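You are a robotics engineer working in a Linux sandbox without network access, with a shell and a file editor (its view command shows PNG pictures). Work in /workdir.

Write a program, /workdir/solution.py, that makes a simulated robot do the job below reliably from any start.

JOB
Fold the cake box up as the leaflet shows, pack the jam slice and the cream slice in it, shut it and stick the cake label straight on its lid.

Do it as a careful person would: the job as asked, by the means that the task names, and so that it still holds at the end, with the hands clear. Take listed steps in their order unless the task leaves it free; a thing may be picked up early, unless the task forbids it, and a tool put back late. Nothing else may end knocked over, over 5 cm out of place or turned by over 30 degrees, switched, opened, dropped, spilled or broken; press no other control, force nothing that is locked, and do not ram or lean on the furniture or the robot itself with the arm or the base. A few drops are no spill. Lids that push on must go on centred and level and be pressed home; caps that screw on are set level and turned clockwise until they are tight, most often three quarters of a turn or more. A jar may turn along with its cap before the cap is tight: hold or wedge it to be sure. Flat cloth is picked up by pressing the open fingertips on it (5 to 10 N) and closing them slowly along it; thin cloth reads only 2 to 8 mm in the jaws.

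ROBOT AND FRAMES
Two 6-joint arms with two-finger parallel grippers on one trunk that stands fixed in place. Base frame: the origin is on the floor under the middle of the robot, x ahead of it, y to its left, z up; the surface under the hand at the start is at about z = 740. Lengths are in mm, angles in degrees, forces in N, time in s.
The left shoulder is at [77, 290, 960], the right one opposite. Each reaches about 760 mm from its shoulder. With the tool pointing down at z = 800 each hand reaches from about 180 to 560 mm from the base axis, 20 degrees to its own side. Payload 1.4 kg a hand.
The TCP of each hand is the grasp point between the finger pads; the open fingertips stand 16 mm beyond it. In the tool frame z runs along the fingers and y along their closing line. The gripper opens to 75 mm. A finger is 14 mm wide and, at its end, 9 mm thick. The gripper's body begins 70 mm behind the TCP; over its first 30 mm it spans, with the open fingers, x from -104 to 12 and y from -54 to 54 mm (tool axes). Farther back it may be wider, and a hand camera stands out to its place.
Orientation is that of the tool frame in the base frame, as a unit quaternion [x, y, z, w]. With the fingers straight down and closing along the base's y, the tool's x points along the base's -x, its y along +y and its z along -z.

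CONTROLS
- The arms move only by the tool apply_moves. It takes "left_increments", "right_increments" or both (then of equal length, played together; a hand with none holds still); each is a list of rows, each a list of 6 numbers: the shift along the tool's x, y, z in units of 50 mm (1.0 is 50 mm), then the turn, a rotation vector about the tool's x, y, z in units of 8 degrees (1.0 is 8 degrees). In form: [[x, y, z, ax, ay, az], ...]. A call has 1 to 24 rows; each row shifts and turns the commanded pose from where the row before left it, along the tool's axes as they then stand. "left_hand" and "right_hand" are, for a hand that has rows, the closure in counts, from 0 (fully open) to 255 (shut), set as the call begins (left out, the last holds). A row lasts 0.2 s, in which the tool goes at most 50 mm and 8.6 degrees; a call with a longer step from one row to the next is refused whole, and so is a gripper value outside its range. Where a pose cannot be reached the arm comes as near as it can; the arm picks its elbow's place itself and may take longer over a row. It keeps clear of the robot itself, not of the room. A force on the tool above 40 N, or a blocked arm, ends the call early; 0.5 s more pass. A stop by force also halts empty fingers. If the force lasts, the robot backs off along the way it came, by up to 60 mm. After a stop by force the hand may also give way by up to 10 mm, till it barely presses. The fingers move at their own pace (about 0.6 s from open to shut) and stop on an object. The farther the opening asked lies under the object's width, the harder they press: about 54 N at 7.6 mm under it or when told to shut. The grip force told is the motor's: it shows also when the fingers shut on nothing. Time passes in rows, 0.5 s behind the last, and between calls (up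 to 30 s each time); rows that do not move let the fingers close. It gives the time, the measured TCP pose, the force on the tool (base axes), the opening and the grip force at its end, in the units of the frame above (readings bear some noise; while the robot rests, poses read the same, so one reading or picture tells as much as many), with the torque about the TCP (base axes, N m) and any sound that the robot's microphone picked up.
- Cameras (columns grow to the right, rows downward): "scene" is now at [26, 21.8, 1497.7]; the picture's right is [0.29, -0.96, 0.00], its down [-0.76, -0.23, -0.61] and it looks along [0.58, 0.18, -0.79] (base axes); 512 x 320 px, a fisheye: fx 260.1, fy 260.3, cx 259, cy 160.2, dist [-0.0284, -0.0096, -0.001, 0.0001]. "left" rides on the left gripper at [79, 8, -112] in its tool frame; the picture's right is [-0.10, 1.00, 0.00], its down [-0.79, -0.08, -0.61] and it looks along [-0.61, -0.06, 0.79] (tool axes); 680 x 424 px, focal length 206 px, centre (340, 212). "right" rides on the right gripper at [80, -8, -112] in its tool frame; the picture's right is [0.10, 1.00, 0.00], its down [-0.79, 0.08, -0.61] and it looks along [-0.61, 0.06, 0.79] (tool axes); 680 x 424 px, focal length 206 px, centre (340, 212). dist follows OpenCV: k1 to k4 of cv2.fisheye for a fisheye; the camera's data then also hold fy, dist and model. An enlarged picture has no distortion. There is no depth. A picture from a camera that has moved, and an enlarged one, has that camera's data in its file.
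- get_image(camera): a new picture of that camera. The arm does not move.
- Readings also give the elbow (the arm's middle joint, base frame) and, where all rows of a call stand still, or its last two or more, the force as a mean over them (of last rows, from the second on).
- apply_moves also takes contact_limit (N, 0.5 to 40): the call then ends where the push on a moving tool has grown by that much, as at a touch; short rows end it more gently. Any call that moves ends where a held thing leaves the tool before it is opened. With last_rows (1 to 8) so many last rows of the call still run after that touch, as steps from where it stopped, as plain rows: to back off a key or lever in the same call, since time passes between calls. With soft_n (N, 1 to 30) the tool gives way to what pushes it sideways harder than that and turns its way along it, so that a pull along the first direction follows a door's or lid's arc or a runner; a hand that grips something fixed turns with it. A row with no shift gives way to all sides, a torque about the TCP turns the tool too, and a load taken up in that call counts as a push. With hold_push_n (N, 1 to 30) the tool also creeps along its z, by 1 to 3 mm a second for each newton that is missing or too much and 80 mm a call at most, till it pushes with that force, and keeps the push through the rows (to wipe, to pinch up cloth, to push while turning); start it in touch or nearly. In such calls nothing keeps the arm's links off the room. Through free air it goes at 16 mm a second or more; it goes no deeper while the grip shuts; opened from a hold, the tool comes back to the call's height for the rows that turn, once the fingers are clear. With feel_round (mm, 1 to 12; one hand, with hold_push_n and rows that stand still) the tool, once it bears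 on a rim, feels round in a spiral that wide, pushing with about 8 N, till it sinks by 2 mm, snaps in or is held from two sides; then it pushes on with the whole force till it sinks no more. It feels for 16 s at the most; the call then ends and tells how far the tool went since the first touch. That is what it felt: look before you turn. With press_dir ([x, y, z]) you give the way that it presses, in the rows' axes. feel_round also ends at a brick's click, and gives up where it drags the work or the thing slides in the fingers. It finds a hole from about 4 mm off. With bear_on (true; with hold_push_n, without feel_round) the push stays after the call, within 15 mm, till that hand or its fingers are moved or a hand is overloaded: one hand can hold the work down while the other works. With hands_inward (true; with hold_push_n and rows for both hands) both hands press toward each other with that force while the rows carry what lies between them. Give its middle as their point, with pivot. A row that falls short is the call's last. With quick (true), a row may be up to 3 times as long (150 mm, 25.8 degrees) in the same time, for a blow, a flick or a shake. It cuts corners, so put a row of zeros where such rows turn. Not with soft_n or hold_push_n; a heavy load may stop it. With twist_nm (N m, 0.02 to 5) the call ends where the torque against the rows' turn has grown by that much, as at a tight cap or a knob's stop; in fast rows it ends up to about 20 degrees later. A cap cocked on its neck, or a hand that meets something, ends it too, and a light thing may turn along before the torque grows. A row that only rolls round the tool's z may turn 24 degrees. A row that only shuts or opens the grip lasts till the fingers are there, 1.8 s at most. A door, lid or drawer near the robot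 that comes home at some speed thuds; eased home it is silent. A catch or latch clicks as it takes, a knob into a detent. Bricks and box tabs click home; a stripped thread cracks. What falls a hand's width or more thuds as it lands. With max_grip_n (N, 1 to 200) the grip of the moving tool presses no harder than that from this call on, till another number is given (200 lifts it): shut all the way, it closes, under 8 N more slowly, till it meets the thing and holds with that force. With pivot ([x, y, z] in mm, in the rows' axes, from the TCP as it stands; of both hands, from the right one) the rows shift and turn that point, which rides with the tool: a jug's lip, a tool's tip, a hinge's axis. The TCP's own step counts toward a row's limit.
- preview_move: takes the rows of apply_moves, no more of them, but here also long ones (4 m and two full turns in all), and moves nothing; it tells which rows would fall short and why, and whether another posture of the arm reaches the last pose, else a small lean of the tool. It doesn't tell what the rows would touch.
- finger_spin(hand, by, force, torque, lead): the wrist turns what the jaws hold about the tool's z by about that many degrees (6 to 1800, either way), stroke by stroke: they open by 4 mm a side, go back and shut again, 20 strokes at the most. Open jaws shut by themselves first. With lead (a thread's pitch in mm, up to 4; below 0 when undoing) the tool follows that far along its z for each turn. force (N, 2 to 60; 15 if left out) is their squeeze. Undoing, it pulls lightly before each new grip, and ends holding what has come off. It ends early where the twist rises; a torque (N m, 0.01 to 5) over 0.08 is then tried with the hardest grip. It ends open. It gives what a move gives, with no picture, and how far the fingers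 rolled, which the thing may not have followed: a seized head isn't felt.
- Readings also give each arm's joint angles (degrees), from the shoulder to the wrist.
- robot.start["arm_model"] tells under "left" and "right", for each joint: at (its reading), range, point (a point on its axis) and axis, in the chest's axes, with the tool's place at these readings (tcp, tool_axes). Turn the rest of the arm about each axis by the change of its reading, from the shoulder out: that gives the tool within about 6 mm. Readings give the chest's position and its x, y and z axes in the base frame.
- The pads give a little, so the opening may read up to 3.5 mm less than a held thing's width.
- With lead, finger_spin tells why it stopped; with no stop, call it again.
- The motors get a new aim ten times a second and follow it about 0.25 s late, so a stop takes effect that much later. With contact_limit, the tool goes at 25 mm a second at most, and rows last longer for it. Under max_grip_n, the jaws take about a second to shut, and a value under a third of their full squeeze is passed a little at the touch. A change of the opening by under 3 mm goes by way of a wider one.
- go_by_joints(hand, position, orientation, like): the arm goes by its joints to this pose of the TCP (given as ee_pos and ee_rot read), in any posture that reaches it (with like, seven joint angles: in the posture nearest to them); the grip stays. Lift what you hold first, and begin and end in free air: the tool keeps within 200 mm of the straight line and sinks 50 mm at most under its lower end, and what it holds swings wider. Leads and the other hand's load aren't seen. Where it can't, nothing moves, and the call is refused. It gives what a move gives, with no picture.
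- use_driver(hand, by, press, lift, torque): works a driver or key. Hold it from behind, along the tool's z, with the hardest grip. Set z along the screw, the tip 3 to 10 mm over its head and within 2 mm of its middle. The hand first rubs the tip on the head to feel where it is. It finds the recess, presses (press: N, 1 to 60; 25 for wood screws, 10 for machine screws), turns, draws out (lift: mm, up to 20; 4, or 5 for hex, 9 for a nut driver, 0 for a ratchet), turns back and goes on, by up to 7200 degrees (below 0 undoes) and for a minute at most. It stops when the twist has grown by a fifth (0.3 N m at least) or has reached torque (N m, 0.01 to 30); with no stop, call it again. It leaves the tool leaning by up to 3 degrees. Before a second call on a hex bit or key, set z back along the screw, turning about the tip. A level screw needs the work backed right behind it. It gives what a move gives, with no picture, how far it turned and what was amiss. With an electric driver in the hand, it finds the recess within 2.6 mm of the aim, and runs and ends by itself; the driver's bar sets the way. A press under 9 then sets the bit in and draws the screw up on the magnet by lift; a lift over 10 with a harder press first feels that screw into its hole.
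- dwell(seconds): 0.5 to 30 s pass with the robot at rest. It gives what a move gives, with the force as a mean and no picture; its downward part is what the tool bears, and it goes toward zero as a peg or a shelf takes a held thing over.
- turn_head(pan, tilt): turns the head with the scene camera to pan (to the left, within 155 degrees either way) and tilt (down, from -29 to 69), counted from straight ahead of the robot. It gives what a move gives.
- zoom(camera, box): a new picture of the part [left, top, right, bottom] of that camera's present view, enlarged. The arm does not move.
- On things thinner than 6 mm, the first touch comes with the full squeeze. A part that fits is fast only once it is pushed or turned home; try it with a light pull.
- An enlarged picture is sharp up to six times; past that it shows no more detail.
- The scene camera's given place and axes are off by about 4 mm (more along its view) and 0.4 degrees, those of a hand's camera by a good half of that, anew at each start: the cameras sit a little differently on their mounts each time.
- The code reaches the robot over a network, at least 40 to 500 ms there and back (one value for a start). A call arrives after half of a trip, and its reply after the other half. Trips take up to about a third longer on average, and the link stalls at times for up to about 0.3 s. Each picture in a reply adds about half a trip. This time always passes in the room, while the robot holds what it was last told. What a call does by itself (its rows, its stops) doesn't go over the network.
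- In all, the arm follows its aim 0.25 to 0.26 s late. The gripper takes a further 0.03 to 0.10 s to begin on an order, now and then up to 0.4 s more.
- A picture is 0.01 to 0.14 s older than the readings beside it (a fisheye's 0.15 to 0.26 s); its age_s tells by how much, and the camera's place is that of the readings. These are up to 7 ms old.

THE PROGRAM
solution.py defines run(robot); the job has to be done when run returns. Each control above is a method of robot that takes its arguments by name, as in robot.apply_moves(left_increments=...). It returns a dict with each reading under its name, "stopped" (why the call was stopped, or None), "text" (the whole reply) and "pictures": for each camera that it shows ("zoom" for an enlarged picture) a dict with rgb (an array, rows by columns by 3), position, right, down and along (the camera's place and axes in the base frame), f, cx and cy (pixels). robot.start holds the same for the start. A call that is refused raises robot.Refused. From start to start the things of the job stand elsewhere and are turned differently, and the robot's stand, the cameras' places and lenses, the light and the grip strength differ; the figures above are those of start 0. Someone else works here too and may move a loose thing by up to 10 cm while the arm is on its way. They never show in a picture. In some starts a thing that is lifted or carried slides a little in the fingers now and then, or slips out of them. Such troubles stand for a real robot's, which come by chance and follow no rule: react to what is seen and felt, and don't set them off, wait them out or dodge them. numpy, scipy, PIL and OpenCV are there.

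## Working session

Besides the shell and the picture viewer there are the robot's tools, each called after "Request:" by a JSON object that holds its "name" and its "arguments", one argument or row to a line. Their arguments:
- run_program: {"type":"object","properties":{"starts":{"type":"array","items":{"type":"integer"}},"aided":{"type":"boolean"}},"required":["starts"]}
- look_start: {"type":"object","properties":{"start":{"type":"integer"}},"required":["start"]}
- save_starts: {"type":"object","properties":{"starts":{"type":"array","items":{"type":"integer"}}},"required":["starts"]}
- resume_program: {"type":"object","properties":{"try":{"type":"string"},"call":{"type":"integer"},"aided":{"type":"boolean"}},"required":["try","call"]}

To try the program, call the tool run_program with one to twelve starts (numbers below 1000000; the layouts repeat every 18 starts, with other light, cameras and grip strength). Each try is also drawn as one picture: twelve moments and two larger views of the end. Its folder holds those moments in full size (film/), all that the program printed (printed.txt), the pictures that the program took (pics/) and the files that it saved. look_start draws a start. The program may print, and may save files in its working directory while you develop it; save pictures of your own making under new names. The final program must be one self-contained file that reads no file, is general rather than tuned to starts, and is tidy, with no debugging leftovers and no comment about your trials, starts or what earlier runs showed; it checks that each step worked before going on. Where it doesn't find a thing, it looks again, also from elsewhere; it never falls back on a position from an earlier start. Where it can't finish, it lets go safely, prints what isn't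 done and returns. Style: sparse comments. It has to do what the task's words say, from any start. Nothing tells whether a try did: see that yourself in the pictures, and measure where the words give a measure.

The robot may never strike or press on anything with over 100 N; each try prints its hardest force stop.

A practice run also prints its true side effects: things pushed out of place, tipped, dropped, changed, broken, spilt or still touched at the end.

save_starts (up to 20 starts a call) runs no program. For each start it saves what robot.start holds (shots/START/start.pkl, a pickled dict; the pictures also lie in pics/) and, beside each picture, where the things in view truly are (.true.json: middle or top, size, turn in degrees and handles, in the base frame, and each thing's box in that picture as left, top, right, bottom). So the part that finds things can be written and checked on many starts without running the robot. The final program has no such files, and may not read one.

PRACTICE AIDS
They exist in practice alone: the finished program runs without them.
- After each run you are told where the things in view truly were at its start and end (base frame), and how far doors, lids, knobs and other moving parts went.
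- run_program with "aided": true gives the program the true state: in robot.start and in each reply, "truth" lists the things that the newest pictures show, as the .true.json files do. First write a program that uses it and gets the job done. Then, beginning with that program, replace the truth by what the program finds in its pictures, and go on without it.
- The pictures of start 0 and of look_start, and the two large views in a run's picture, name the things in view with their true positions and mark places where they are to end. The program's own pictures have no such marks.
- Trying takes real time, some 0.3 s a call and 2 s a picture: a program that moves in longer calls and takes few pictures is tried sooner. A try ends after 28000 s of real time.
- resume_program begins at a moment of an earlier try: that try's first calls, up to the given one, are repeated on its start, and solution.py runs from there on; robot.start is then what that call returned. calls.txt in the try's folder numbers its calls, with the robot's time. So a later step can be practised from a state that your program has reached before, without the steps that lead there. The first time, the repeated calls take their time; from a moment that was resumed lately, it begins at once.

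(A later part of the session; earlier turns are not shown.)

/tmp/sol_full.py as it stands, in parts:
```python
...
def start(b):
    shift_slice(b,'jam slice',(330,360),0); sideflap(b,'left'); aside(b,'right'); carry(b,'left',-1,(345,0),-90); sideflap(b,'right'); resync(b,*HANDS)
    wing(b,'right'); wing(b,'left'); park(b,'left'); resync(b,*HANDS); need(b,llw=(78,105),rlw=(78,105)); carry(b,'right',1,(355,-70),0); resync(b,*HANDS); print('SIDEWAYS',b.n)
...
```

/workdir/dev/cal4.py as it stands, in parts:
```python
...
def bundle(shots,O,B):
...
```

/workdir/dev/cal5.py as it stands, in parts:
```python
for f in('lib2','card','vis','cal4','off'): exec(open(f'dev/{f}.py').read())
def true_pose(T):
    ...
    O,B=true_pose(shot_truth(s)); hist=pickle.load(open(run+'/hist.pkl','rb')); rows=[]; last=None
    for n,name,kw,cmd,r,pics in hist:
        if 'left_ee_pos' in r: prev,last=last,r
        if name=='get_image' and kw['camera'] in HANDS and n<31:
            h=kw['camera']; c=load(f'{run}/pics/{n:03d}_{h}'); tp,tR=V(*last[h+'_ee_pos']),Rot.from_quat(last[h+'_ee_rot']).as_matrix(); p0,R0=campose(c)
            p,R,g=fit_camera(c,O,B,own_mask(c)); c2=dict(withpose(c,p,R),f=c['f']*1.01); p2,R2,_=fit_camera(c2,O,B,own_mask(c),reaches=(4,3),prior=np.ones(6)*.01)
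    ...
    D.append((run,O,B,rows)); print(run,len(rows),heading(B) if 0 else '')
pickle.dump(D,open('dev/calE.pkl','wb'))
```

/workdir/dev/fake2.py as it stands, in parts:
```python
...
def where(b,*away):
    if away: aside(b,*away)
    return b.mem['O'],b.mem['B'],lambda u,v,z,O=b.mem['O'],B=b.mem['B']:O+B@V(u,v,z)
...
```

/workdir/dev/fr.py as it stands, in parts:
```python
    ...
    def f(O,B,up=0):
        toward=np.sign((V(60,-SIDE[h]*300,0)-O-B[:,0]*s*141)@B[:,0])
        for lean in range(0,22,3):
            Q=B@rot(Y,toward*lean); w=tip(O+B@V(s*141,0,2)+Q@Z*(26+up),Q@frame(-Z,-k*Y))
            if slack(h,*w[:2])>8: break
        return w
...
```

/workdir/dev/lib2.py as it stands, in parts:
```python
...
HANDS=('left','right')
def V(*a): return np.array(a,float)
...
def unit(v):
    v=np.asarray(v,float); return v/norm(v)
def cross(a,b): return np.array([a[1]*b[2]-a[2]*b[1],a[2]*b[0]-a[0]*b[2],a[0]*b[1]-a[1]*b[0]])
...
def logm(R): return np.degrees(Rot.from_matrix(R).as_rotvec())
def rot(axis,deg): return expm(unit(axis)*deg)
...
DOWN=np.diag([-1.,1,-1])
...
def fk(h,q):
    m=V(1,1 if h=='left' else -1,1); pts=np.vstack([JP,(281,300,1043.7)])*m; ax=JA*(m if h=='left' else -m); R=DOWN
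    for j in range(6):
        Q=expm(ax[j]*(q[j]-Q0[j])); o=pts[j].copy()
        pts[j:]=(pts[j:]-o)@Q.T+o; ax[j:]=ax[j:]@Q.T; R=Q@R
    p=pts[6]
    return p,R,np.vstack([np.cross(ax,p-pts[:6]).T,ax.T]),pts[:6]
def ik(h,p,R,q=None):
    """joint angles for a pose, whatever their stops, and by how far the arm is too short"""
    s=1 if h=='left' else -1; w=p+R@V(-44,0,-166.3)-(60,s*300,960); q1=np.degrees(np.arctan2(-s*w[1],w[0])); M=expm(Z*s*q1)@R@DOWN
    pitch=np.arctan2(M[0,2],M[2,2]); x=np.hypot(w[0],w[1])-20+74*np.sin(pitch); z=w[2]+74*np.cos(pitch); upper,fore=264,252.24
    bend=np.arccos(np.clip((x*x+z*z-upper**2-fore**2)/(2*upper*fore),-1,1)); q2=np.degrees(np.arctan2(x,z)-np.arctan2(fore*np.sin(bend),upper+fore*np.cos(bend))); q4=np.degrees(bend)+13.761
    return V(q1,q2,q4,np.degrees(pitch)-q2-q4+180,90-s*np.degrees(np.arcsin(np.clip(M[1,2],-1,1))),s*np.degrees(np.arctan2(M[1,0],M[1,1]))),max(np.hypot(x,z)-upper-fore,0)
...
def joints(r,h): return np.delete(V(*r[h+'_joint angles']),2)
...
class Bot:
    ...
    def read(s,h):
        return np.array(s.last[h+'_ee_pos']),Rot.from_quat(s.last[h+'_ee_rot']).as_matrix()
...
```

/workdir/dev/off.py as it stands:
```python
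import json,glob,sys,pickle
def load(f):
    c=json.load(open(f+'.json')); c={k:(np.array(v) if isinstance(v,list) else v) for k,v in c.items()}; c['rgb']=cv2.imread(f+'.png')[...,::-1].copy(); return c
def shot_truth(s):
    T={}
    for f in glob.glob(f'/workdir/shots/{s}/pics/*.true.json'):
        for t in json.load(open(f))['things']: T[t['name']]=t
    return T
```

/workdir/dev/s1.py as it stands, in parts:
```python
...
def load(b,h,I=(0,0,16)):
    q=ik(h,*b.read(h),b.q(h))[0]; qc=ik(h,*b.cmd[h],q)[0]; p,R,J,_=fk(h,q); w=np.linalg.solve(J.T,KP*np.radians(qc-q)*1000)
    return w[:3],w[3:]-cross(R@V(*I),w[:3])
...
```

```bash
cd /workdir && head -12 runs/073_start0/calls.txt | cut -c1-100; ls runs/073_start0/pics | grep png | head -22 | tr '\n' ' '; python3 - <<'E'
import pickle
h=pickle.load(open('runs/073_start0/hist.pkl','rb')); print([(x[0],x[1]) for x in h if x[5]][:22])
E
```

```text
1 1.4 s turn_head
2 3.6 s apply_moves
3 3.8 s get_image
4 8.2 s apply_moves
5 8.3 s get_image
6 11.2 s apply_moves
7 11.3 s get_image
8 14.9 s apply_moves
9 15.1 s get_image
10 17.7 s apply_moves
11 18.0 s get_image
12 21.0 s apply_moves
000_left.png 000_right.png 000_scene.png 003_scene.png 005_right.png 008_right.png 010_right.png 013_right.png 015_right.png 019_left.png 022_left.png 024_left.png 027_left.png 029_left.png 032_zoom.png 033_zoom.png 035_zoom.png 039_left.png 049_zoom.png 052_left.png 063_zoom.png 068_left.png [(3, 'get_image'), (5, 'get_image'), (7, 'get_image'), (9, 'get_image'), (11, 'get_image'), (13, 'get_image'), (16, 'get_image'), (18, 'get_image'), (20, 'get_image'), (22, 'get_image'), (24, 'get_image'), (26, 'zoom'), (27, 'zoom'), (29, 'zoom'), (32, 'get_image'), (40, 'zoom'), (43, 'get_image'), (51, 'zoom'), (55, 'get_image'), (60, 'get_image'), (70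, 'zoom'), (73, 'get_image')]
```

```bash
cd /workdir && cat >> dev/off.py <<'E'
def pictures(run):
    hist=pickle.load(open(run+'/hist.pkl','rb')); files=sorted(f[:-4] for f in glob.glob(run+'/pics/*.png') if '/000_' not in f); out={}; last=None; k=0
    for n,name,kw,cmd,r,pics in hist:
        if 'left_ee_pos' in r: last=r
        if pics: out[n]=dict(n=n,cam=kw.get('camera'),zoom=name=='zoom',file=files[k],last=last,truth=r.get('truth',[]),cmd=cmd); k+=1
    return out
E
python3 - <<'E'
s=open('/workdir/dev/cal5.py').read()
s=s.replace('''    for n,name,kw,cmd,r,pics in hist:
        if 'left_ee_pos' in r: prev,last=last,r
        if name=='get_image' and kw['camera'] in HANDS and n<31:
            h=kw['camera']; c=load(f'{run}/pics/{n:03d}_{h}');''','''    for n,e in pictures(run).items():
        last,cmd=e['last'],e['cmd']
        if e['cam'] in HANDS and n<26:
            h=e['cam']; c=load(e['file']);''')
open('/workdir/dev/cal5.py','w').write(s)
E
python3 dev/cal5.py && cat > dev/cal6.py <<'E'
for f in('lib2','card','vis','cal4','off'): exec(open(f'dev/{f}.py').read())
from scipy.optimize import minimize
np.set_printoptions(precision=2)
D=pickle.load(open('dev/calE.pkl','rb'))
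def design(r,O):
    h=r['h']; q=ik(h,r['tp'],r['tR'])[0]; a,A,J,pts=fk(h,q); lever=r['p0']-a; G={}
    def twist(v,w,at): return np.r_[v+cross(np.radians(w),r['p0']-at),w]
    Jc=np.array([twist(np.zeros(3),J[3:,j],pts[j]) for j in range(6)]).T
    for j in range(6): G['off%d'%j]=Jc[:,j:j+1]
    G['mlat']=np.array([np.r_[r['R0'][:,k],0,0,0] for k in(0,1)]).T; G['malong']=np.r_[r['R0'][:,2],0,0,0][:,None]
    G['mrot']=np.array([np.r_[0,0,0,r['R0'][:,k]] for k in(0,1)]).T; G['mroll']=np.r_[0,0,0,r['R0'][:,2]][:,None]
    G['basexy']=np.eye(6)[:,:2]; G['basez']=np.eye(6)[:,2:3]; G['basetilt']=np.array([twist(np.zeros(3),e,pts[0]) for e in(X,Y)]).T
    G['links']=np.array([np.r_[unit(pts[j+1]-pts[j]),0,0,0] for j in(1,2,3)]).T
    G['f']=-r['df'][:,None]
    G['gain']=Jc*(q-V(20,40,90,50,90,0))/57.3
    m=[(1.5,(pts[1]+pts[2])/2,1),(1.,(pts[2]+pts[3])/2,2),(.4,pts[4],3),(.4,pts[5],4),(.7,a-A[:,2]*110-A[:,0]*35,5)]
    tau=V(*[sum(cross(c-pts[j],-Z*w*9.81)@J[3:,j]/1000 for w,c,k in m if k>=j) for j in range(6)])
    G['flexA']=(Jc*tau)[:,1:3]; G['flexW']=(Jc*tau)[:,3:]; G['lash']=Jc*np.tanh(tau/.05)
    e=ik(h,*r['cmd'])[0]-q; G['play']=Jc*np.tanh(e/.3)
    G['toolrot']=np.array([twist(np.zeros(3),A[:,k],a-A[:,2]*130) for k in(0,1)]).T
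    S={'blankxy':np.eye(6)[:,:2],'blankyaw':twist(np.zeros(3),Z,O)[:,None]}
    # measured minus read, with the second-order part of the offsets taken out
    return G,S,Jc,q
sets=[]
for run,O,B,rows in D:
    shots=[(r['h'],ik(r['h'],r['tp'],r['tR'])[0],r['tR'].T@(r['p0']-r['tp']),r['tR'].T@r['R0'],r['p'],r['R']) for r in rows]; x,_=bundle(shots,O,B); ys=[];Gs=[]
    for r,s in zip(rows,shots):
        G,S,Jc,q=design(r,O); off=x[3:9] if r['h']=='left' else x[15:21]; a,A=fk(r['h'],q+off)[:2]
        ys.append(np.r_[r['p']-a-A@s[2],logm(r['R']@(A@s[3]).T)]+Jc@off); Gs.append((r['h'],G,S,Jc))
    n=len(rows); K={}; M={}
    for name in Gs[0][1]:
        F=np.vstack([G[name] for h,G,S,_ in Gs]); same=np.kron([[a[0]==b[0] for a in Gs] for b in Gs],np.ones((6,6))); K[name]=F@F.T*same; M[name]=F
    for name in Gs[0][2]: F=np.vstack([S[name] for h,G,S,_ in Gs]); K[name]=F@F.T; M[name]=F
    from scipy.linalg import block_diag
    K['npos']=np.kron(np.eye(n),np.diag([1,1,1,0,0,0.])); K['nrot']=np.kron(np.eye(n),np.diag([0,0,0,1,1,1.]))
    K['njA']=block_diag(*[g[3][:,:3]@g[3][:,:3].T for g in Gs]); K['njW']=block_diag(*[g[3][:,3:]@g[3][:,3:].T for g in Gs])
    sets.append((run,np.concatenate(ys),K,M,x,[g[0] for g in Gs])); print(run[5:],x[:3])
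names=list(sets[0][2]); s0=dict.fromkeys(names,.3); s0.update(off0=1,off1=1,off2=1,off3=2,off4=2,off5=3,mlat=1.5,malong=2,basexy=1,basez=1,links=1,flexA=.05)
def nll(ls):
    s2=np.exp(2*ls); f=0; g=np.zeros(len(ls))
    for _,y,K,*_ in sets:
        C=sum(K[n]*v for n,v in zip(names,s2)); Ci=np.linalg.inv(C); a=Ci@y; f+=.5*y@a+.5*np.linalg.slogdet(C)[1]; W=Ci-np.outer(a,a); g+=[(W*K[n]).sum()*v for n,v in zip(names,s2)]
    return f,g
r=minimize(nll,np.log([s0[n] for n in names]),jac=True,method='L-BFGS-B',bounds=[(-6,3)]*len(names)); print(r.fun)
for k,n in enumerate(names):
    l=r.x.copy(); l[k]=-7; print(f'{n} {np.exp(r.x[k]):.3f} ({nll(l)[0]-r.fun:.0f})',end='; ')
print(); s2=np.exp(2*r.x)
for run,y,K,M,x,hs in sets:
    a=np.linalg.solve(sum(K[n]*v for n,v in zip(names,s2)),y); out=[]
    for n in sys.argv[1:]:
        for h in HANDS: out.append(s2[names.index(n)]*M[n].T@(a*np.repeat([g==h for g in hs],6)))
    print(run[5:],*out)
E
python3 dev/cal6.py mlat malong f
```

```text
runs/070_start0 10 
runs/070_start14 10 
runs/070_start16 10 
runs/070_start4 10 
runs/070_start7 10 
runs/073_start0 10 
runs/073_start10 10 
runs/073_start14 10 
runs/073_start3 10 
runs/073_start5 10 
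runs/073_start7 10 
070_start0 [ 6.92 -6.15 -1.1 ]
070_start14 [0.27 7.37 1.13]
070_start16 [-1.45  2.99  0.35]
070_start4 [-2.14 -3.36 -0.92]
070_start7 [-6.04  2.36  0.37]
073_start0 [ 6.65 -6.32 -1.04]
073_start10 [-0.9  -6.48 -1.31]
073_start14 [0.75 7.95 1.14]
073_start3 [-0.01  0.79  0.72]
073_start5 [ -7.54 -15.53  -3.37]
073_start7 [-5.69  3.25  0.54]
20.558433324655134
off0 0.439 (60); off1 0.002 (-0); off2 0.003 (0); off3 1.995 (1659); off4 1.454 (632); off5 2.418 (1573); mlat 1.529 (157); malong 2.079 (57); mrot 0.083 (10); mroll 0.304 (34); basexy 6.307 (803); basez 0.002 (-0); basetilt 0.350 (52); links 0.977 (3); f 0.297 (7); gain 0.002 (-0); flexA 0.002 (-0); flexW 0.293 (23); lash 0.073 (5); play 0.085 (36); toolrot 0.002 (-0); blankxy 0.002 (-0); blankyaw 0.002 (-0); npos 0.422 (135); nrot 0.077 (104); njA 0.033 (3); njW 0.002 (-0); 
070_start0 [1.17 0.  ] [-1.81  1.2 ] [0.78] [1.29] [0.27] [0.13]
070_start14 [ 1.17 -0.89] [-0.33 -1.53] [-0.03] [-1.29] [-0.01] [-0.15]
070_start16 [-0.85  0.7 ] [ 4.65 -0.39] [-0.03] [-3.81] [-0.1] [-0.13]
070_start4 [-0.51  0.46] [ 1.27 -1.48] [-2.] [0.46] [0.07] [0.39]
070_start7 [0.8  1.44] [-0.23  2.67] [2.02] [2.98] [0.17] [-0.27]
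073_start0 [0.99 0.15] [-1.71  0.81] [0.92] [1.67] [0.25] [0.14]
073_start10 [ 0.63 -2.06] [-1.37  2.6 ] [-1.83] [-0.52] [0.05] [0.35]
073_start14 [ 1.46 -0.69] [-0.35 -0.9 ] [-1.12] [-1.66] [0.04] [-0.09]
073_start3 [-1.35 -0.05] [-0.6   0.26] [-2.86] [1.26] [-0.] [-0.15]
073_start5 [0.74 0.22] [-1.75 -2.68] [2.52] [-3.61] [0.27] [-0.02]
073_start7 [0.82 1.54] [-0.35  2.56] [1.64] [2.15] [0.27] [0.24]
```

```bash
cd /workdir && python3 dev/cal6.py basexy basetilt off0 flexW play| tail -11 | cut -c1-330; python3 - <<'E'
import pickle
for s in(0,5,14):
    st=pickle.load(open(f'/workdir/shots/{s}/start.pkl','rb')); m=st['arm_model']
    print(s,st['chest position'],st['chest axes'][0],[m[h]['joints'][0] if 'joints' in m[h] else list(m[h].items())[0] for h in('left','right')])
E
```

```text
070_start0 [-10.89   1.32] [-1.45 -0.77] [ 0.3  -0.21] [-0.09 -0.  ] [0.36] [0.45] [ 0.3   0.06 -0.01] [ 0.25  0.18 -0.  ] [-0.14 -0.02  0.02 -0.01 -0.13 -0.03] [-0.1   0.01  0.01 -0.03 -0.03  0.04]
070_start14 [5.32 0.29] [-6.24 -0.59] [0.34 0.  ] [-0.24 -0.09] [-0.16] [0.14] [0.11 0.04 0.01] [ 0.   -0.01  0.01] [-0.1  -0.01  0.04 -0.13 -0.02  0.03] [-0.11  0.01  0.04 -0.06 -0.06  0.03]
070_start16 [ 1.57 -3.08] [-2.77  0.16] [0.12 0.18] [-0.73 -0.4 ] [0.39] [0.11] [0.16 0.07 0.  ] [ 0.16  0.05 -0.01] [-0.11 -0.02  0.04 -0.02  0.05  0.06] [-0.06  0.01  0.05 -0.11 -0.05  0.06]
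070_start4 [-3.24 -1.24] [ 8.89 -4.53] [ 0.37 -0.03] [-0.43  0.04] [0.38] [0.05] [0.25 0.23 0.01] [ 0.31 -0.07 -0.02] [-0.13 -0.02 -0.02  0.01 -0.04  0.02] [-0.07 -0.    0.08 -0.04 -0.03 -0.01]
070_start7 [10.35  4.26] [ 4.05 -5.29] [ 0.65 -0.01] [-0.59 -0.13] [-0.76] [-0.62] [0.56 0.08 0.03] [0.24 0.12 0.01] [ 0.01 -0.   -0.   -0.08  0.04 -0.08] [-0.1   0.06  0.06 -0.05  0.05  0.09]
073_start0 [-10.92   1.84] [-0.93 -1.39] [ 0.31 -0.2 ] [-0.11 -0.05] [0.44] [0.38] [ 0.07  0.12 -0.02] [0.25 0.14 0.01] [-0.14  0.    0.08 -0.06  0.02 -0.03] [-0.17 -0.    0.03 -0.06 -0.04  0.06]
073_start10 [-5.79  3.28] [ 8.87 -5.73] [ 0.39 -0.13] [-0.28 -0.25] [0.17] [0.49] [0.21 0.05 0.  ] [0.41 0.09 0.  ] [-0.15 -0.01  0.02 -0.05 -0.08  0.06] [-0.06 -0.07  0.04 -0.06  0.   -0.03]
073_start14 [ 4.52 -1.31] [-7.44 -0.45] [0.28 0.13] [-0.11 -0.1 ] [-0.32] [0.05] [ 0.27 -0.07  0.01] [ 0.09 -0.06  0.01] [-0.09 -0.    0.04 -0.06  0.02  0.  ] [-0.12 -0.   -0.01 -0.05 -0.04  0.05]
073_start3 [2.92 0.63] [-4.71  4.86] [0.16 0.25] [-0.32 -0.15] [0.29] [-0.06] [ 0.1  -0.05  0.02] [ 0.17 -0.08  0.01] [-0.12 -0.   -0.03 -0.1  -0.03 -0.07] [-0.08  0.05  0.06 -0.07 -0.02  0.02]
073_start5 [-10.41   1.53] [22.84  1.01] [ 0.09 -0.2 ] [-0.58  0.11] [-0.42] [0.45] [ 0.2   0.17 -0.04] [0.48 0.24 0.01] [-0.04  0.01 -0.06  0.02  0.01 -0.01] [-0.12 -0.04 -0.01 -0.07 -0.06 -0.02]
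073_start7 [10.21  4.46] [ 3.5  -4.82] [0.58 0.16] [-0.65 -0.24] [-0.58] [-0.76] [ 0.4   0.06 -0.01] [0.13 0.16 0.04] [-0.02 -0.01 -0.02 -0.03 -0.02  0.03] [-0.1   0.02  0.06 -0.06  0.05  0.02]
0 [-0.1, 0.0, 960.0] [1.0, -0.0004, 0.0] [('at', [31.49, 16.76, 0.0, 91.09, 73.43, 89.79, 31.31]), ('at', [21.37, 21.27, 0.0, 84.86, 73.78, 89.7, 21.37])]
5 [0.1, -0.2, 960.1] [1.0, -0.0004, 0.0] [('at', [20.39, 19.68, 0.0, 86.96, 74.12, 90.3, 20.28]), ('at', [29.31, 13.28, 0.0, 83.24, 82.44, 89.6, 29.45])]
14 [0.0, -0.1, 959.9] [1.0, -0.0004, 0.0] [('at', [20.48, 19.65, 0.0, 86.99, 73.04, 90.29, 20.39]), ('at', [34.24, 21.29, 0.0, 84.75, 73.78, 90.3, 34.07])]
```

```bash
cd /workdir && cat >> dev/cal6.py <<'E'
if not sys.argv[1:]:
    s2[names.index('basez')]=9; s2[names.index('off1')]=s2[names.index('off2')]=.1; s2[names.index('basexy')]=64
    for run,y,K,M,x,hs in sets[1:]:
        if run in('runs/073_start14','runs/073_start7'): continue
        a=np.linalg.solve(sum(K[n]*v for n,v in zip(names,s2)),y); st=pickle.load(open(f"shots/{run.split('start')[1]}/start.pkl",'rb'))
        for h in HANDS:
            E=lambda *ns:np.concatenate([s2[names.index(n)]*M[n].T@(a*np.repeat([g==h for g in hs],6)) for n in ns])
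            off=E(*['off%d'%j for j in range(6)]); q=joints(st,h); d=fk(h,q+off)[0]-fk(h,q)[0]; t=E('basexy','basez'); w=E('basetilt'); tl=cross(np.radians([*w,0]),fk(h,q)[0]-fk(h,q)[3][0])
            print(run[5:],h[0],off,'disp',d,'base',t,'tilt',w,'sum',d+t+tl)
E
python3 dev/cal6.py | tail -16
```

```text
070_start14 l [-0.15 -0.04  0.17  1.2  -0.46  0.17] disp [-5.54  1.39  0.61] base [ 6.1  -0.06 -1.01] tilt [ 0.3  -0.12] sum [ 0.48  1.13 -0.44]
070_start14 r [ 0.15  0.04  0.14 -1.47  0.85  3.34] disp [ 5.54  4.37 -1.95] base [-6.2  -0.63  1.01] tilt [-0.23 -0.11] sum [-0.72  3.88 -1.3 ]
070_start16 l [ 0.39  0.05  0.11  0.72  1.93 -1.62] disp [-2.89  5.64 -0.05] base [ 1.88 -3.18  0.17] tilt [0.1  0.12] sum [-0.84  2.33 -0.41]
070_start16 r [ 0.12 -0.    0.41 -0.81  0.28 -0.12] disp [ 1.19  0.82 -2.13] base [-1.91  0.8  -0.07] tilt [-0.6  -0.57] sum [-1.09  2.   -2.62]
070_start4 l [ 0.39  0.02  0.23 -1.19  1.59  1.89] disp [ 4.48  0.17 -2.02] base [-3.32 -1.07  2.41] tilt [0.41 0.04] sum [ 1.2  -1.32 -0.35]
070_start4 r [ 0.06  0.1  -0.1   2.05 -0.5   1.64] disp [-7.79 -1.73  1.49] base [ 8.95 -4.51 -0.62] tilt [-0.4  -0.02] sum [ 1.14 -5.81 -0.4 ]
070_start7 l [-0.76  0.13 -0.12  3.17 -1.1   3.71] disp [-7.58  6.81  2.19] base [10.49  4.01 -1.69] tilt [ 0.51 -0.13] sum [ 2.83 10.49 -1.4 ]
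070_start7 r [-0.61 -0.03  0.19  0.58 -3.33  1.02] disp [-4.19  7.28  0.55] base [ 4.48 -5.25  0.6 ] tilt [-0.59 -0.13] sum [0.2  2.41 1.25]
073_start0 l [ 0.43 -0.02 -0.08 -2.79  0.92  0.02] disp [10.3  -5.96 -1.74] base [-11.34   2.02   0.21] tilt [ 0.35 -0.13] sum [-1.12 -4.16 -2.06]
073_start0 r [ 0.39  0.02  0.11 -0.97  1.21  2.3 ] disp [ 3.73  1.85 -1.53] base [-1.13 -1.59  1.85] tilt [-0.15  0.03] sum [ 2.62  0.35 -0.18]
073_start10 l [ 0.19  0.03  0.18 -1.84  1.06  5.22] disp [ 4.65  1.75 -1.49] base [-5.7   3.37  1.34] tilt [ 0.39 -0.14] sum [-1.13  4.88  1.47]
073_start10 r [ 0.5   0.   -0.17  1.48  0.26  1.99] disp [-5.95  1.41  1.65] base [ 8.2  -6.22  1.13] tilt [-0.35 -0.1 ] sum [ 2.19 -4.59  2.48]
073_start3 l [0.28 0.13 0.1  0.94 0.84 0.05] disp [-2.65  3.64 -0.9 ] base [ 3.29  0.31 -0.23] tilt [0.06 0.11] sum [ 0.78  3.88 -1.77]
073_start3 r [-0.07  0.05  0.2  -1.    0.5  -4.94] disp [ 4.01 -3.85 -1.8 ] base [-4.47  4.98  1.15] tilt [-0.32 -0.17] sum [-0.67  1.52 -0.74]
073_start5 l [-0.42 -0.05 -0.1  -2.8  -2.15 -1.16] disp [10.24 -6.96 -0.64] base [-10.84   1.87   0.21] tilt [ 0.16 -0.12] sum [-0.68 -5.19 -0.15]
073_start5 r [ 0.47 -0.07  0.11  5.07  1.28 -1.19] disp [-18.29 -12.88   3.44] base [23.95  1.65 -1.93] tilt [-0.52 -0.02] sum [  5.63 -10.42   0.1 ]
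```

```bash
cd /workdir && python3 - <<'E'
s=open('/workdir/dev/cal6.py').read()
s=s[:s.index('if not sys.argv[1:]')]
s=s.replace("G['basexy']=np.eye(6)[:,:2];","G['basex']=np.eye(6)[:,:1]; G['basey']=np.eye(6)[:,1:2]; rad=unit((pts[3]-pts[0])*(1,1,0)); G['rad']=np.r_[rad,0,0,0][:,None]; G['tan']=np.r_[cross(Z,rad),0,0,0][:,None]; m=V(1,1 if h=='left' else -1,1); J0=fk(h,QREF)[2]\n    for j in range(6): G['tcp%d'%j]=twist(np.zeros(3),J[3:,j],a)[:,None]; G['ref%d'%j]=Jc[:,j:j+1]-np.r_[np.radians(J0[:3,j]),0,0,0][:,None]\n   ")
s=s.replace("def design","QREF=V(*eval(os.environ.get('Q','0,20,87,73,90,0')))\ndef design").replace("from scipy.optimize import minimize","from scipy.optimize import minimize; import os")
s=s.replace("basexy=1,","basex=1,basey=1,").replace("print(run[5:],x[:3])","").replace("; \nnames","\nnames")
s=s.replace("    l=r.x.copy(); l[k]=-7; print(","    l=r.x.copy(); l[k]=-7\n    if nll(l)[0]-r.fun>.3: print(")
s=s.replace("    print(run[5:],*out)","    if out: print(run[5:],*out)")
s=s.replace("    # measured minus","    S['tiltmean']=twist(np.zeros(3),X*m[1],pts[0])[:,None]\n    # measured minus") if 0 else s
open('/workdir/dev/cal6.py','w').write(s)
E
for q in 0,20,87,73,90,0 25,20,87,73,90,25 0,0,90,90,90,0 0,45,85,50,90,0; do Q=$q python3 dev/cal6.py; done
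```

```text
-59.92993666822574
off2 0.132 (1); off4 0.454 (32); mlat 1.590 (224); malong 2.107 (75); mrot 0.083 (10); mroll 0.304 (34); tcp0 0.199 (2); ref0 0.370 (27); ref2 0.320 (2); ref3 2.157 (907); ref4 1.281 (500); ref5 2.443 (1707); basetilt 0.318 (42); f 0.360 (10); flexW 0.293 (23); lash 0.078 (6); play 0.080 (33); npos 0.403 (116); nrot 0.079 (114); njA 0.033 (4); 
-34.40165813395526
off4 0.895 (14); mlat 1.571 (165); malong 2.011 (68); mrot 0.086 (12); mroll 0.302 (31); basey 3.396 (37); ref0 0.434 (50); ref2 0.341 (3); ref3 2.184 (940); ref4 1.202 (38); ref5 2.369 (173); basetilt 0.329 (49); f 0.342 (9); flexW 0.297 (23); lash 0.079 (7); play 0.080 (32); npos 0.399 (109); nrot 0.079 (108); njA 0.035 (4); 
-56.71620073927132
off2 0.114 (0); off4 0.590 (56); mlat 1.581 (214); malong 2.131 (74); mrot 0.083 (10); mroll 0.304 (34); tcp0 0.208 (2); ref0 0.347 (25); ref2 0.257 (2); ref3 2.153 (1395); ref4 1.128 (390); ref5 2.436 (1687); basetilt 0.310 (38); f 0.354 (9); flexW 0.299 (25); lash 0.077 (6); play 0.081 (34); npos 0.421 (151); nrot 0.079 (117); njA 0.031 (3); 
-61.26155671571557
off4 0.330 (10); mlat 1.588 (239); malong 2.109 (83); mrot 0.085 (11); mroll 0.302 (33); tcp0 0.145 (1); ref0 0.396 (39); ref2 0.357 (4); ref3 2.155 (754); ref4 1.397 (396); ref5 2.460 (1765); basetilt 0.337 (54); f 0.356 (10); flexW 0.289 (22); lash 0.081 (7); play 0.079 (31); blankxy 0.831 (5); npos 0.382 (89); nrot 0.079 (107); njA 0.037 (6); 
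```

```bash
cd /workdir && cat > dev/cal7.py <<'E'
import sys,os
src=open('dev/cal6.py').read(); exec(src[:src.index('names=list')])
from scipy.linalg import block_diag
y=np.concatenate([s[1] for s in sets]); hs=np.repeat(sum((s[5] for s in sets),[]),6); sg=np.where(hs=='left',1.,-1)[:,None]
K={n:block_diag(*[s[2][n] for s in sets]) for n in('mlat','malong','mrot','mroll','ref0','ref1','ref2','ref3','ref4','ref5','off4','basetilt','f','flexW','flexA','play','npos','nrot','njA','njW','blankxy','blankyaw')}
M={}
for n,mir in dict(basetilt=(1,0),flexW=(0,0,0),flexA=(0,0),play=(0,)*6,lash=(0,)*6,f=(0,),links=(0,0,0),basex=(0,),basey=(1,),basez=(0,),gain=(0,)*6,mlat=(1,0),malong=(0,),mrot=(0,1),mroll=(1,),off0=(0,),off1=(0,),off2=(0,),off3=(0,),off4=(0,),off5=(0,)).items():
    F=np.vstack([s[3][n] for s in sets]); F=F*np.where(V(*mir)>0,sg,1); M['M'+n]=F; K['M'+n]=F@F.T
names=list(K); KK=np.array([K[n] for n in names])
def nll(ls):
    s2=np.exp(2*ls); C=np.tensordot(s2,KK,1); Ci=np.linalg.inv(C); a=Ci@y; return .5*y@a+.5*np.linalg.slogdet(C)[1],np.tensordot(KK,Ci-np.outer(a,a),2)*s2
r=minimize(nll,np.log([2 if n in('ref3','ref4','ref5','mlat','malong') else .2 for n in names]),jac=True,method='L-BFGS-B',bounds=[(-6,3)]*len(names),options=dict(maxiter=70)); print(r.fun)
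s2=np.exp(2*r.x); a=np.linalg.solve(np.tensordot(s2,KK,1),y)
for k,n in enumerate(names):
    l=r.x.copy(); l[k]=-7; d=nll(l)[0]-r.fun
    if d>.5: print(f'{n} {np.exp(r.x[k]):.3f} ({d:.0f})',s2[k]*M[n].T@a if n in M else '',end='; ')
print()
E
export OMP_NUM_THREADS=1; (Q=0,45,85,50,90,0 python3 dev/cal7.py & Q=0,20,87,73,90,0 python3 dev/cal7.py > /tmp/o2; wait; cat /tmp/o2)
```

```text
-184.83707939991785
mlat 1.600 (377) ; malong 2.160 (156) ; mrot 0.095 (25) ; mroll 0.260 (21) ; ref0 0.426 (129) ; ref2 0.265 (2) ; ref3 2.178 (1185) ; ref4 1.359 (612) ; ref5 2.376 (1645) ; off4 0.246 (10) ; basetilt 0.099 (3) ; f 0.234 (3) ; flexW 0.099 (1) ; npos 0.417 (5302) ; nrot 0.075 (11659) ; blankxy 0.901 (28) ; blankyaw 0.096 (2) ; Mbasetilt 0.374 (46) [ 0.25 -0.43]; MflexA 0.109 (12) [0.07 0.13]; Mplay 0.064 (34) [-0.14 -0.01 -0.01 -0.06 -0.03 -0.01]; Mlash 0.100 (10) [ 0.   -0.01 -0.02 -0.03  0.09  0.1 ]; Mf 0.249 (3) [0.24]; Mlinks 0.539 (1) [-0.48  0.41 -0.28]; Mgain 0.222 (27) [-0.29 -0.18  0.03 -0.32 -0.12  0.03]; Mmroll 0.162 (2) [-0.15]; Moff2 0.581 (2) [-0.52]; 
-180.17156235772194
mlat 1.607 (371) ; malong 2.167 (158) ; mrot 0.096 (24) ; mroll 0.258 (19) ; ref0 0.427 (121) ; ref2 0.200 (1) ; ref3 2.186 (1638) ; ref4 1.226 (527) ; ref5 2.351 (1544) ; off4 0.382 (37) ; basetilt 0.087 (2) ; f 0.232 (3) ; flexW 0.098 (1) ; npos 0.425 (5446) ; nrot 0.076 (11788) ; blankxy 0.843 (17) ; blankyaw 0.118 (3) ; Mbasetilt 0.375 (48) [ 0.26 -0.43]; MflexA 0.105 (10) [0.07 0.12]; Mplay 0.063 (31) [-0.14 -0.01 -0.01 -0.06 -0.03 -0.01]; Mlash 0.111 (10) [ 0.   -0.02 -0.02 -0.04  0.09  0.12]; Mf 0.258 (3) [0.25]; Mlinks 0.651 (1) [-0.67  0.41 -0.39]; Mgain 0.221 (26) [-0.27 -0.18  0.04 -0.33 -0.12  0.03]; Mmroll 0.165 (2) [-0.16]; Moff2 0.535 (1) [-0.48]; 
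```

```bash
cd /workdir && python3 - <<'E'
s=open('/workdir/dev/cal7.py').read()
s=s.replace("    F=np.vstack([s[3][n]","    if n not in sys.argv[1].split(','): continue\n    F=np.vstack([s[3][n]")
s+='''
sig=dict(zip(names,np.exp(r.x))); sig.update(blankxy=6,blankyaw=.5); run,O,B,rows=D[5]
def post(rows):
    Gs=[(r['h'],*design(r,O)) for r in rows]; test=[]
    for h,u,v,lean in(('left',-200,-18,0),('left',-150,-18,50),('right',120,148,0),('right',0,-100,0),('left',-90,0,20)):
        R=rot(X,-lean)@DOWN; p=V(370+v,-u,757); test.append(dict(h=h,tp=p,tR=R,p0=p+R@V(0,0,16),R0=R,df=np.zeros(6),cmd=(p,R)))
    Ts=[(r['h'],*design(r,O)) for r in test]; A=Gs+Ts; C=0
    for n in K:
        if n[0]=='M' or n[0]=='n': continue
        F=np.vstack([(g[1][n]*(k<len(Gs) or n[0]!='m') if n in g[1] else g[2][n]) for k,g in enumerate(A)]); same=np.kron([[a[0]==b[0] or n not in a[1] for a in A] for b in A],np.ones((6,6))); C=C+F@F.T*same*sig[n]**2
    m=6*len(Gs); N=np.diag(np.tile([sig['npos']]*3+[sig['nrot']]*3,len(Gs))**2); P=C[m:,m:]-C[m:,:m]@np.linalg.solve(C[:m,:m]+N,C[:m,m:]); return np.sqrt(np.diag(P)).reshape(-1,6)[:,:3]
print(*post(rows)); print(*post([rows[k] for k in(1,2,4,6,7,9)]))
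'''
open('/workdir/dev/cal8.py','w').write(s)
E
export OMP_NUM_THREADS=1 Q=0,45,85,50,90,0; (python3 dev/cal8.py basetilt,basez,basex,basey,off3,off4,off5 & python3 dev/cal8.py basetilt,play,basez,basex,basey,off3,off4,off5,gain > /tmp/o2; wait; cat /tmp/o2)
```

```text
-83.43946915113185
mlat 1.613 (324) ; malong 2.106 (114) ; mrot 0.078 (7) ; mroll 0.312 (35) ; ref0 0.405 (62) ; ref2 0.240 (1) ; ref3 2.145 (1175) ; ref4 1.361 (557) ; ref5 2.350 (1513) ; off4 0.222 (5) ; basetilt 0.102 (2) ; f 0.304 (6) ; flexW 0.301 (16) ; play 0.070 (16) ; npos 0.401 (114) ; nrot 0.093 (678) ; njA 0.041 (6) ; blankxy 0.964 (22) ; blankyaw 0.073 (1) ; Mbasetilt 0.351 (51) [ 0.49 -0.08]; Mbasey 1.121 (3) [0.98]; Mbasez 0.894 (1) [0.82]; 
[0.68 0.42 0.48] [0.65 0.46 0.66] [0.48 0.54 0.67] [0.48 0.62 0.48] [0.48 0.4  0.51]
[0.95 0.58 0.53] [0.75 0.6  0.73] [0.61 0.74 0.78] [0.71 0.86 0.55] [0.57 0.53 0.59]
-162.73273120870175
mlat 1.648 (374) ; malong 2.162 (141) ; mrot 0.089 (17) ; mroll 0.295 (30) ; ref0 0.411 (109) ; ref2 0.247 (1) ; ref3 2.158 (1213) ; ref4 1.365 (639) ; ref5 2.398 (1610) ; off4 0.231 (9) ; basetilt 0.095 (2) ; f 0.260 (8) ; npos 0.432 (919) ; nrot 0.083 (3051) ; blankxy 0.874 (24) ; blankyaw 0.098 (2) ; Mbasetilt 0.331 (45) [ 0.41 -0.22]; Mplay 0.074 (45) [-0.16 -0.01 -0.   -0.06 -0.04 -0.03]; Mbasez 1.055 (1) [-0.92]; Mgain 0.268 (47) [-0.41  0.05 -0.14 -0.41 -0.21  0.03]; 
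[0.62 0.35 0.45] [0.62 0.39 0.62] [0.47 0.45 0.63] [0.42 0.57 0.45] [0.44 0.33 0.49]
[0.85 0.46 0.51] [0.7  0.5  0.69] [0.55 0.6  0.74] [0.55 0.71 0.52] [0.51 0.42 0.55]
```

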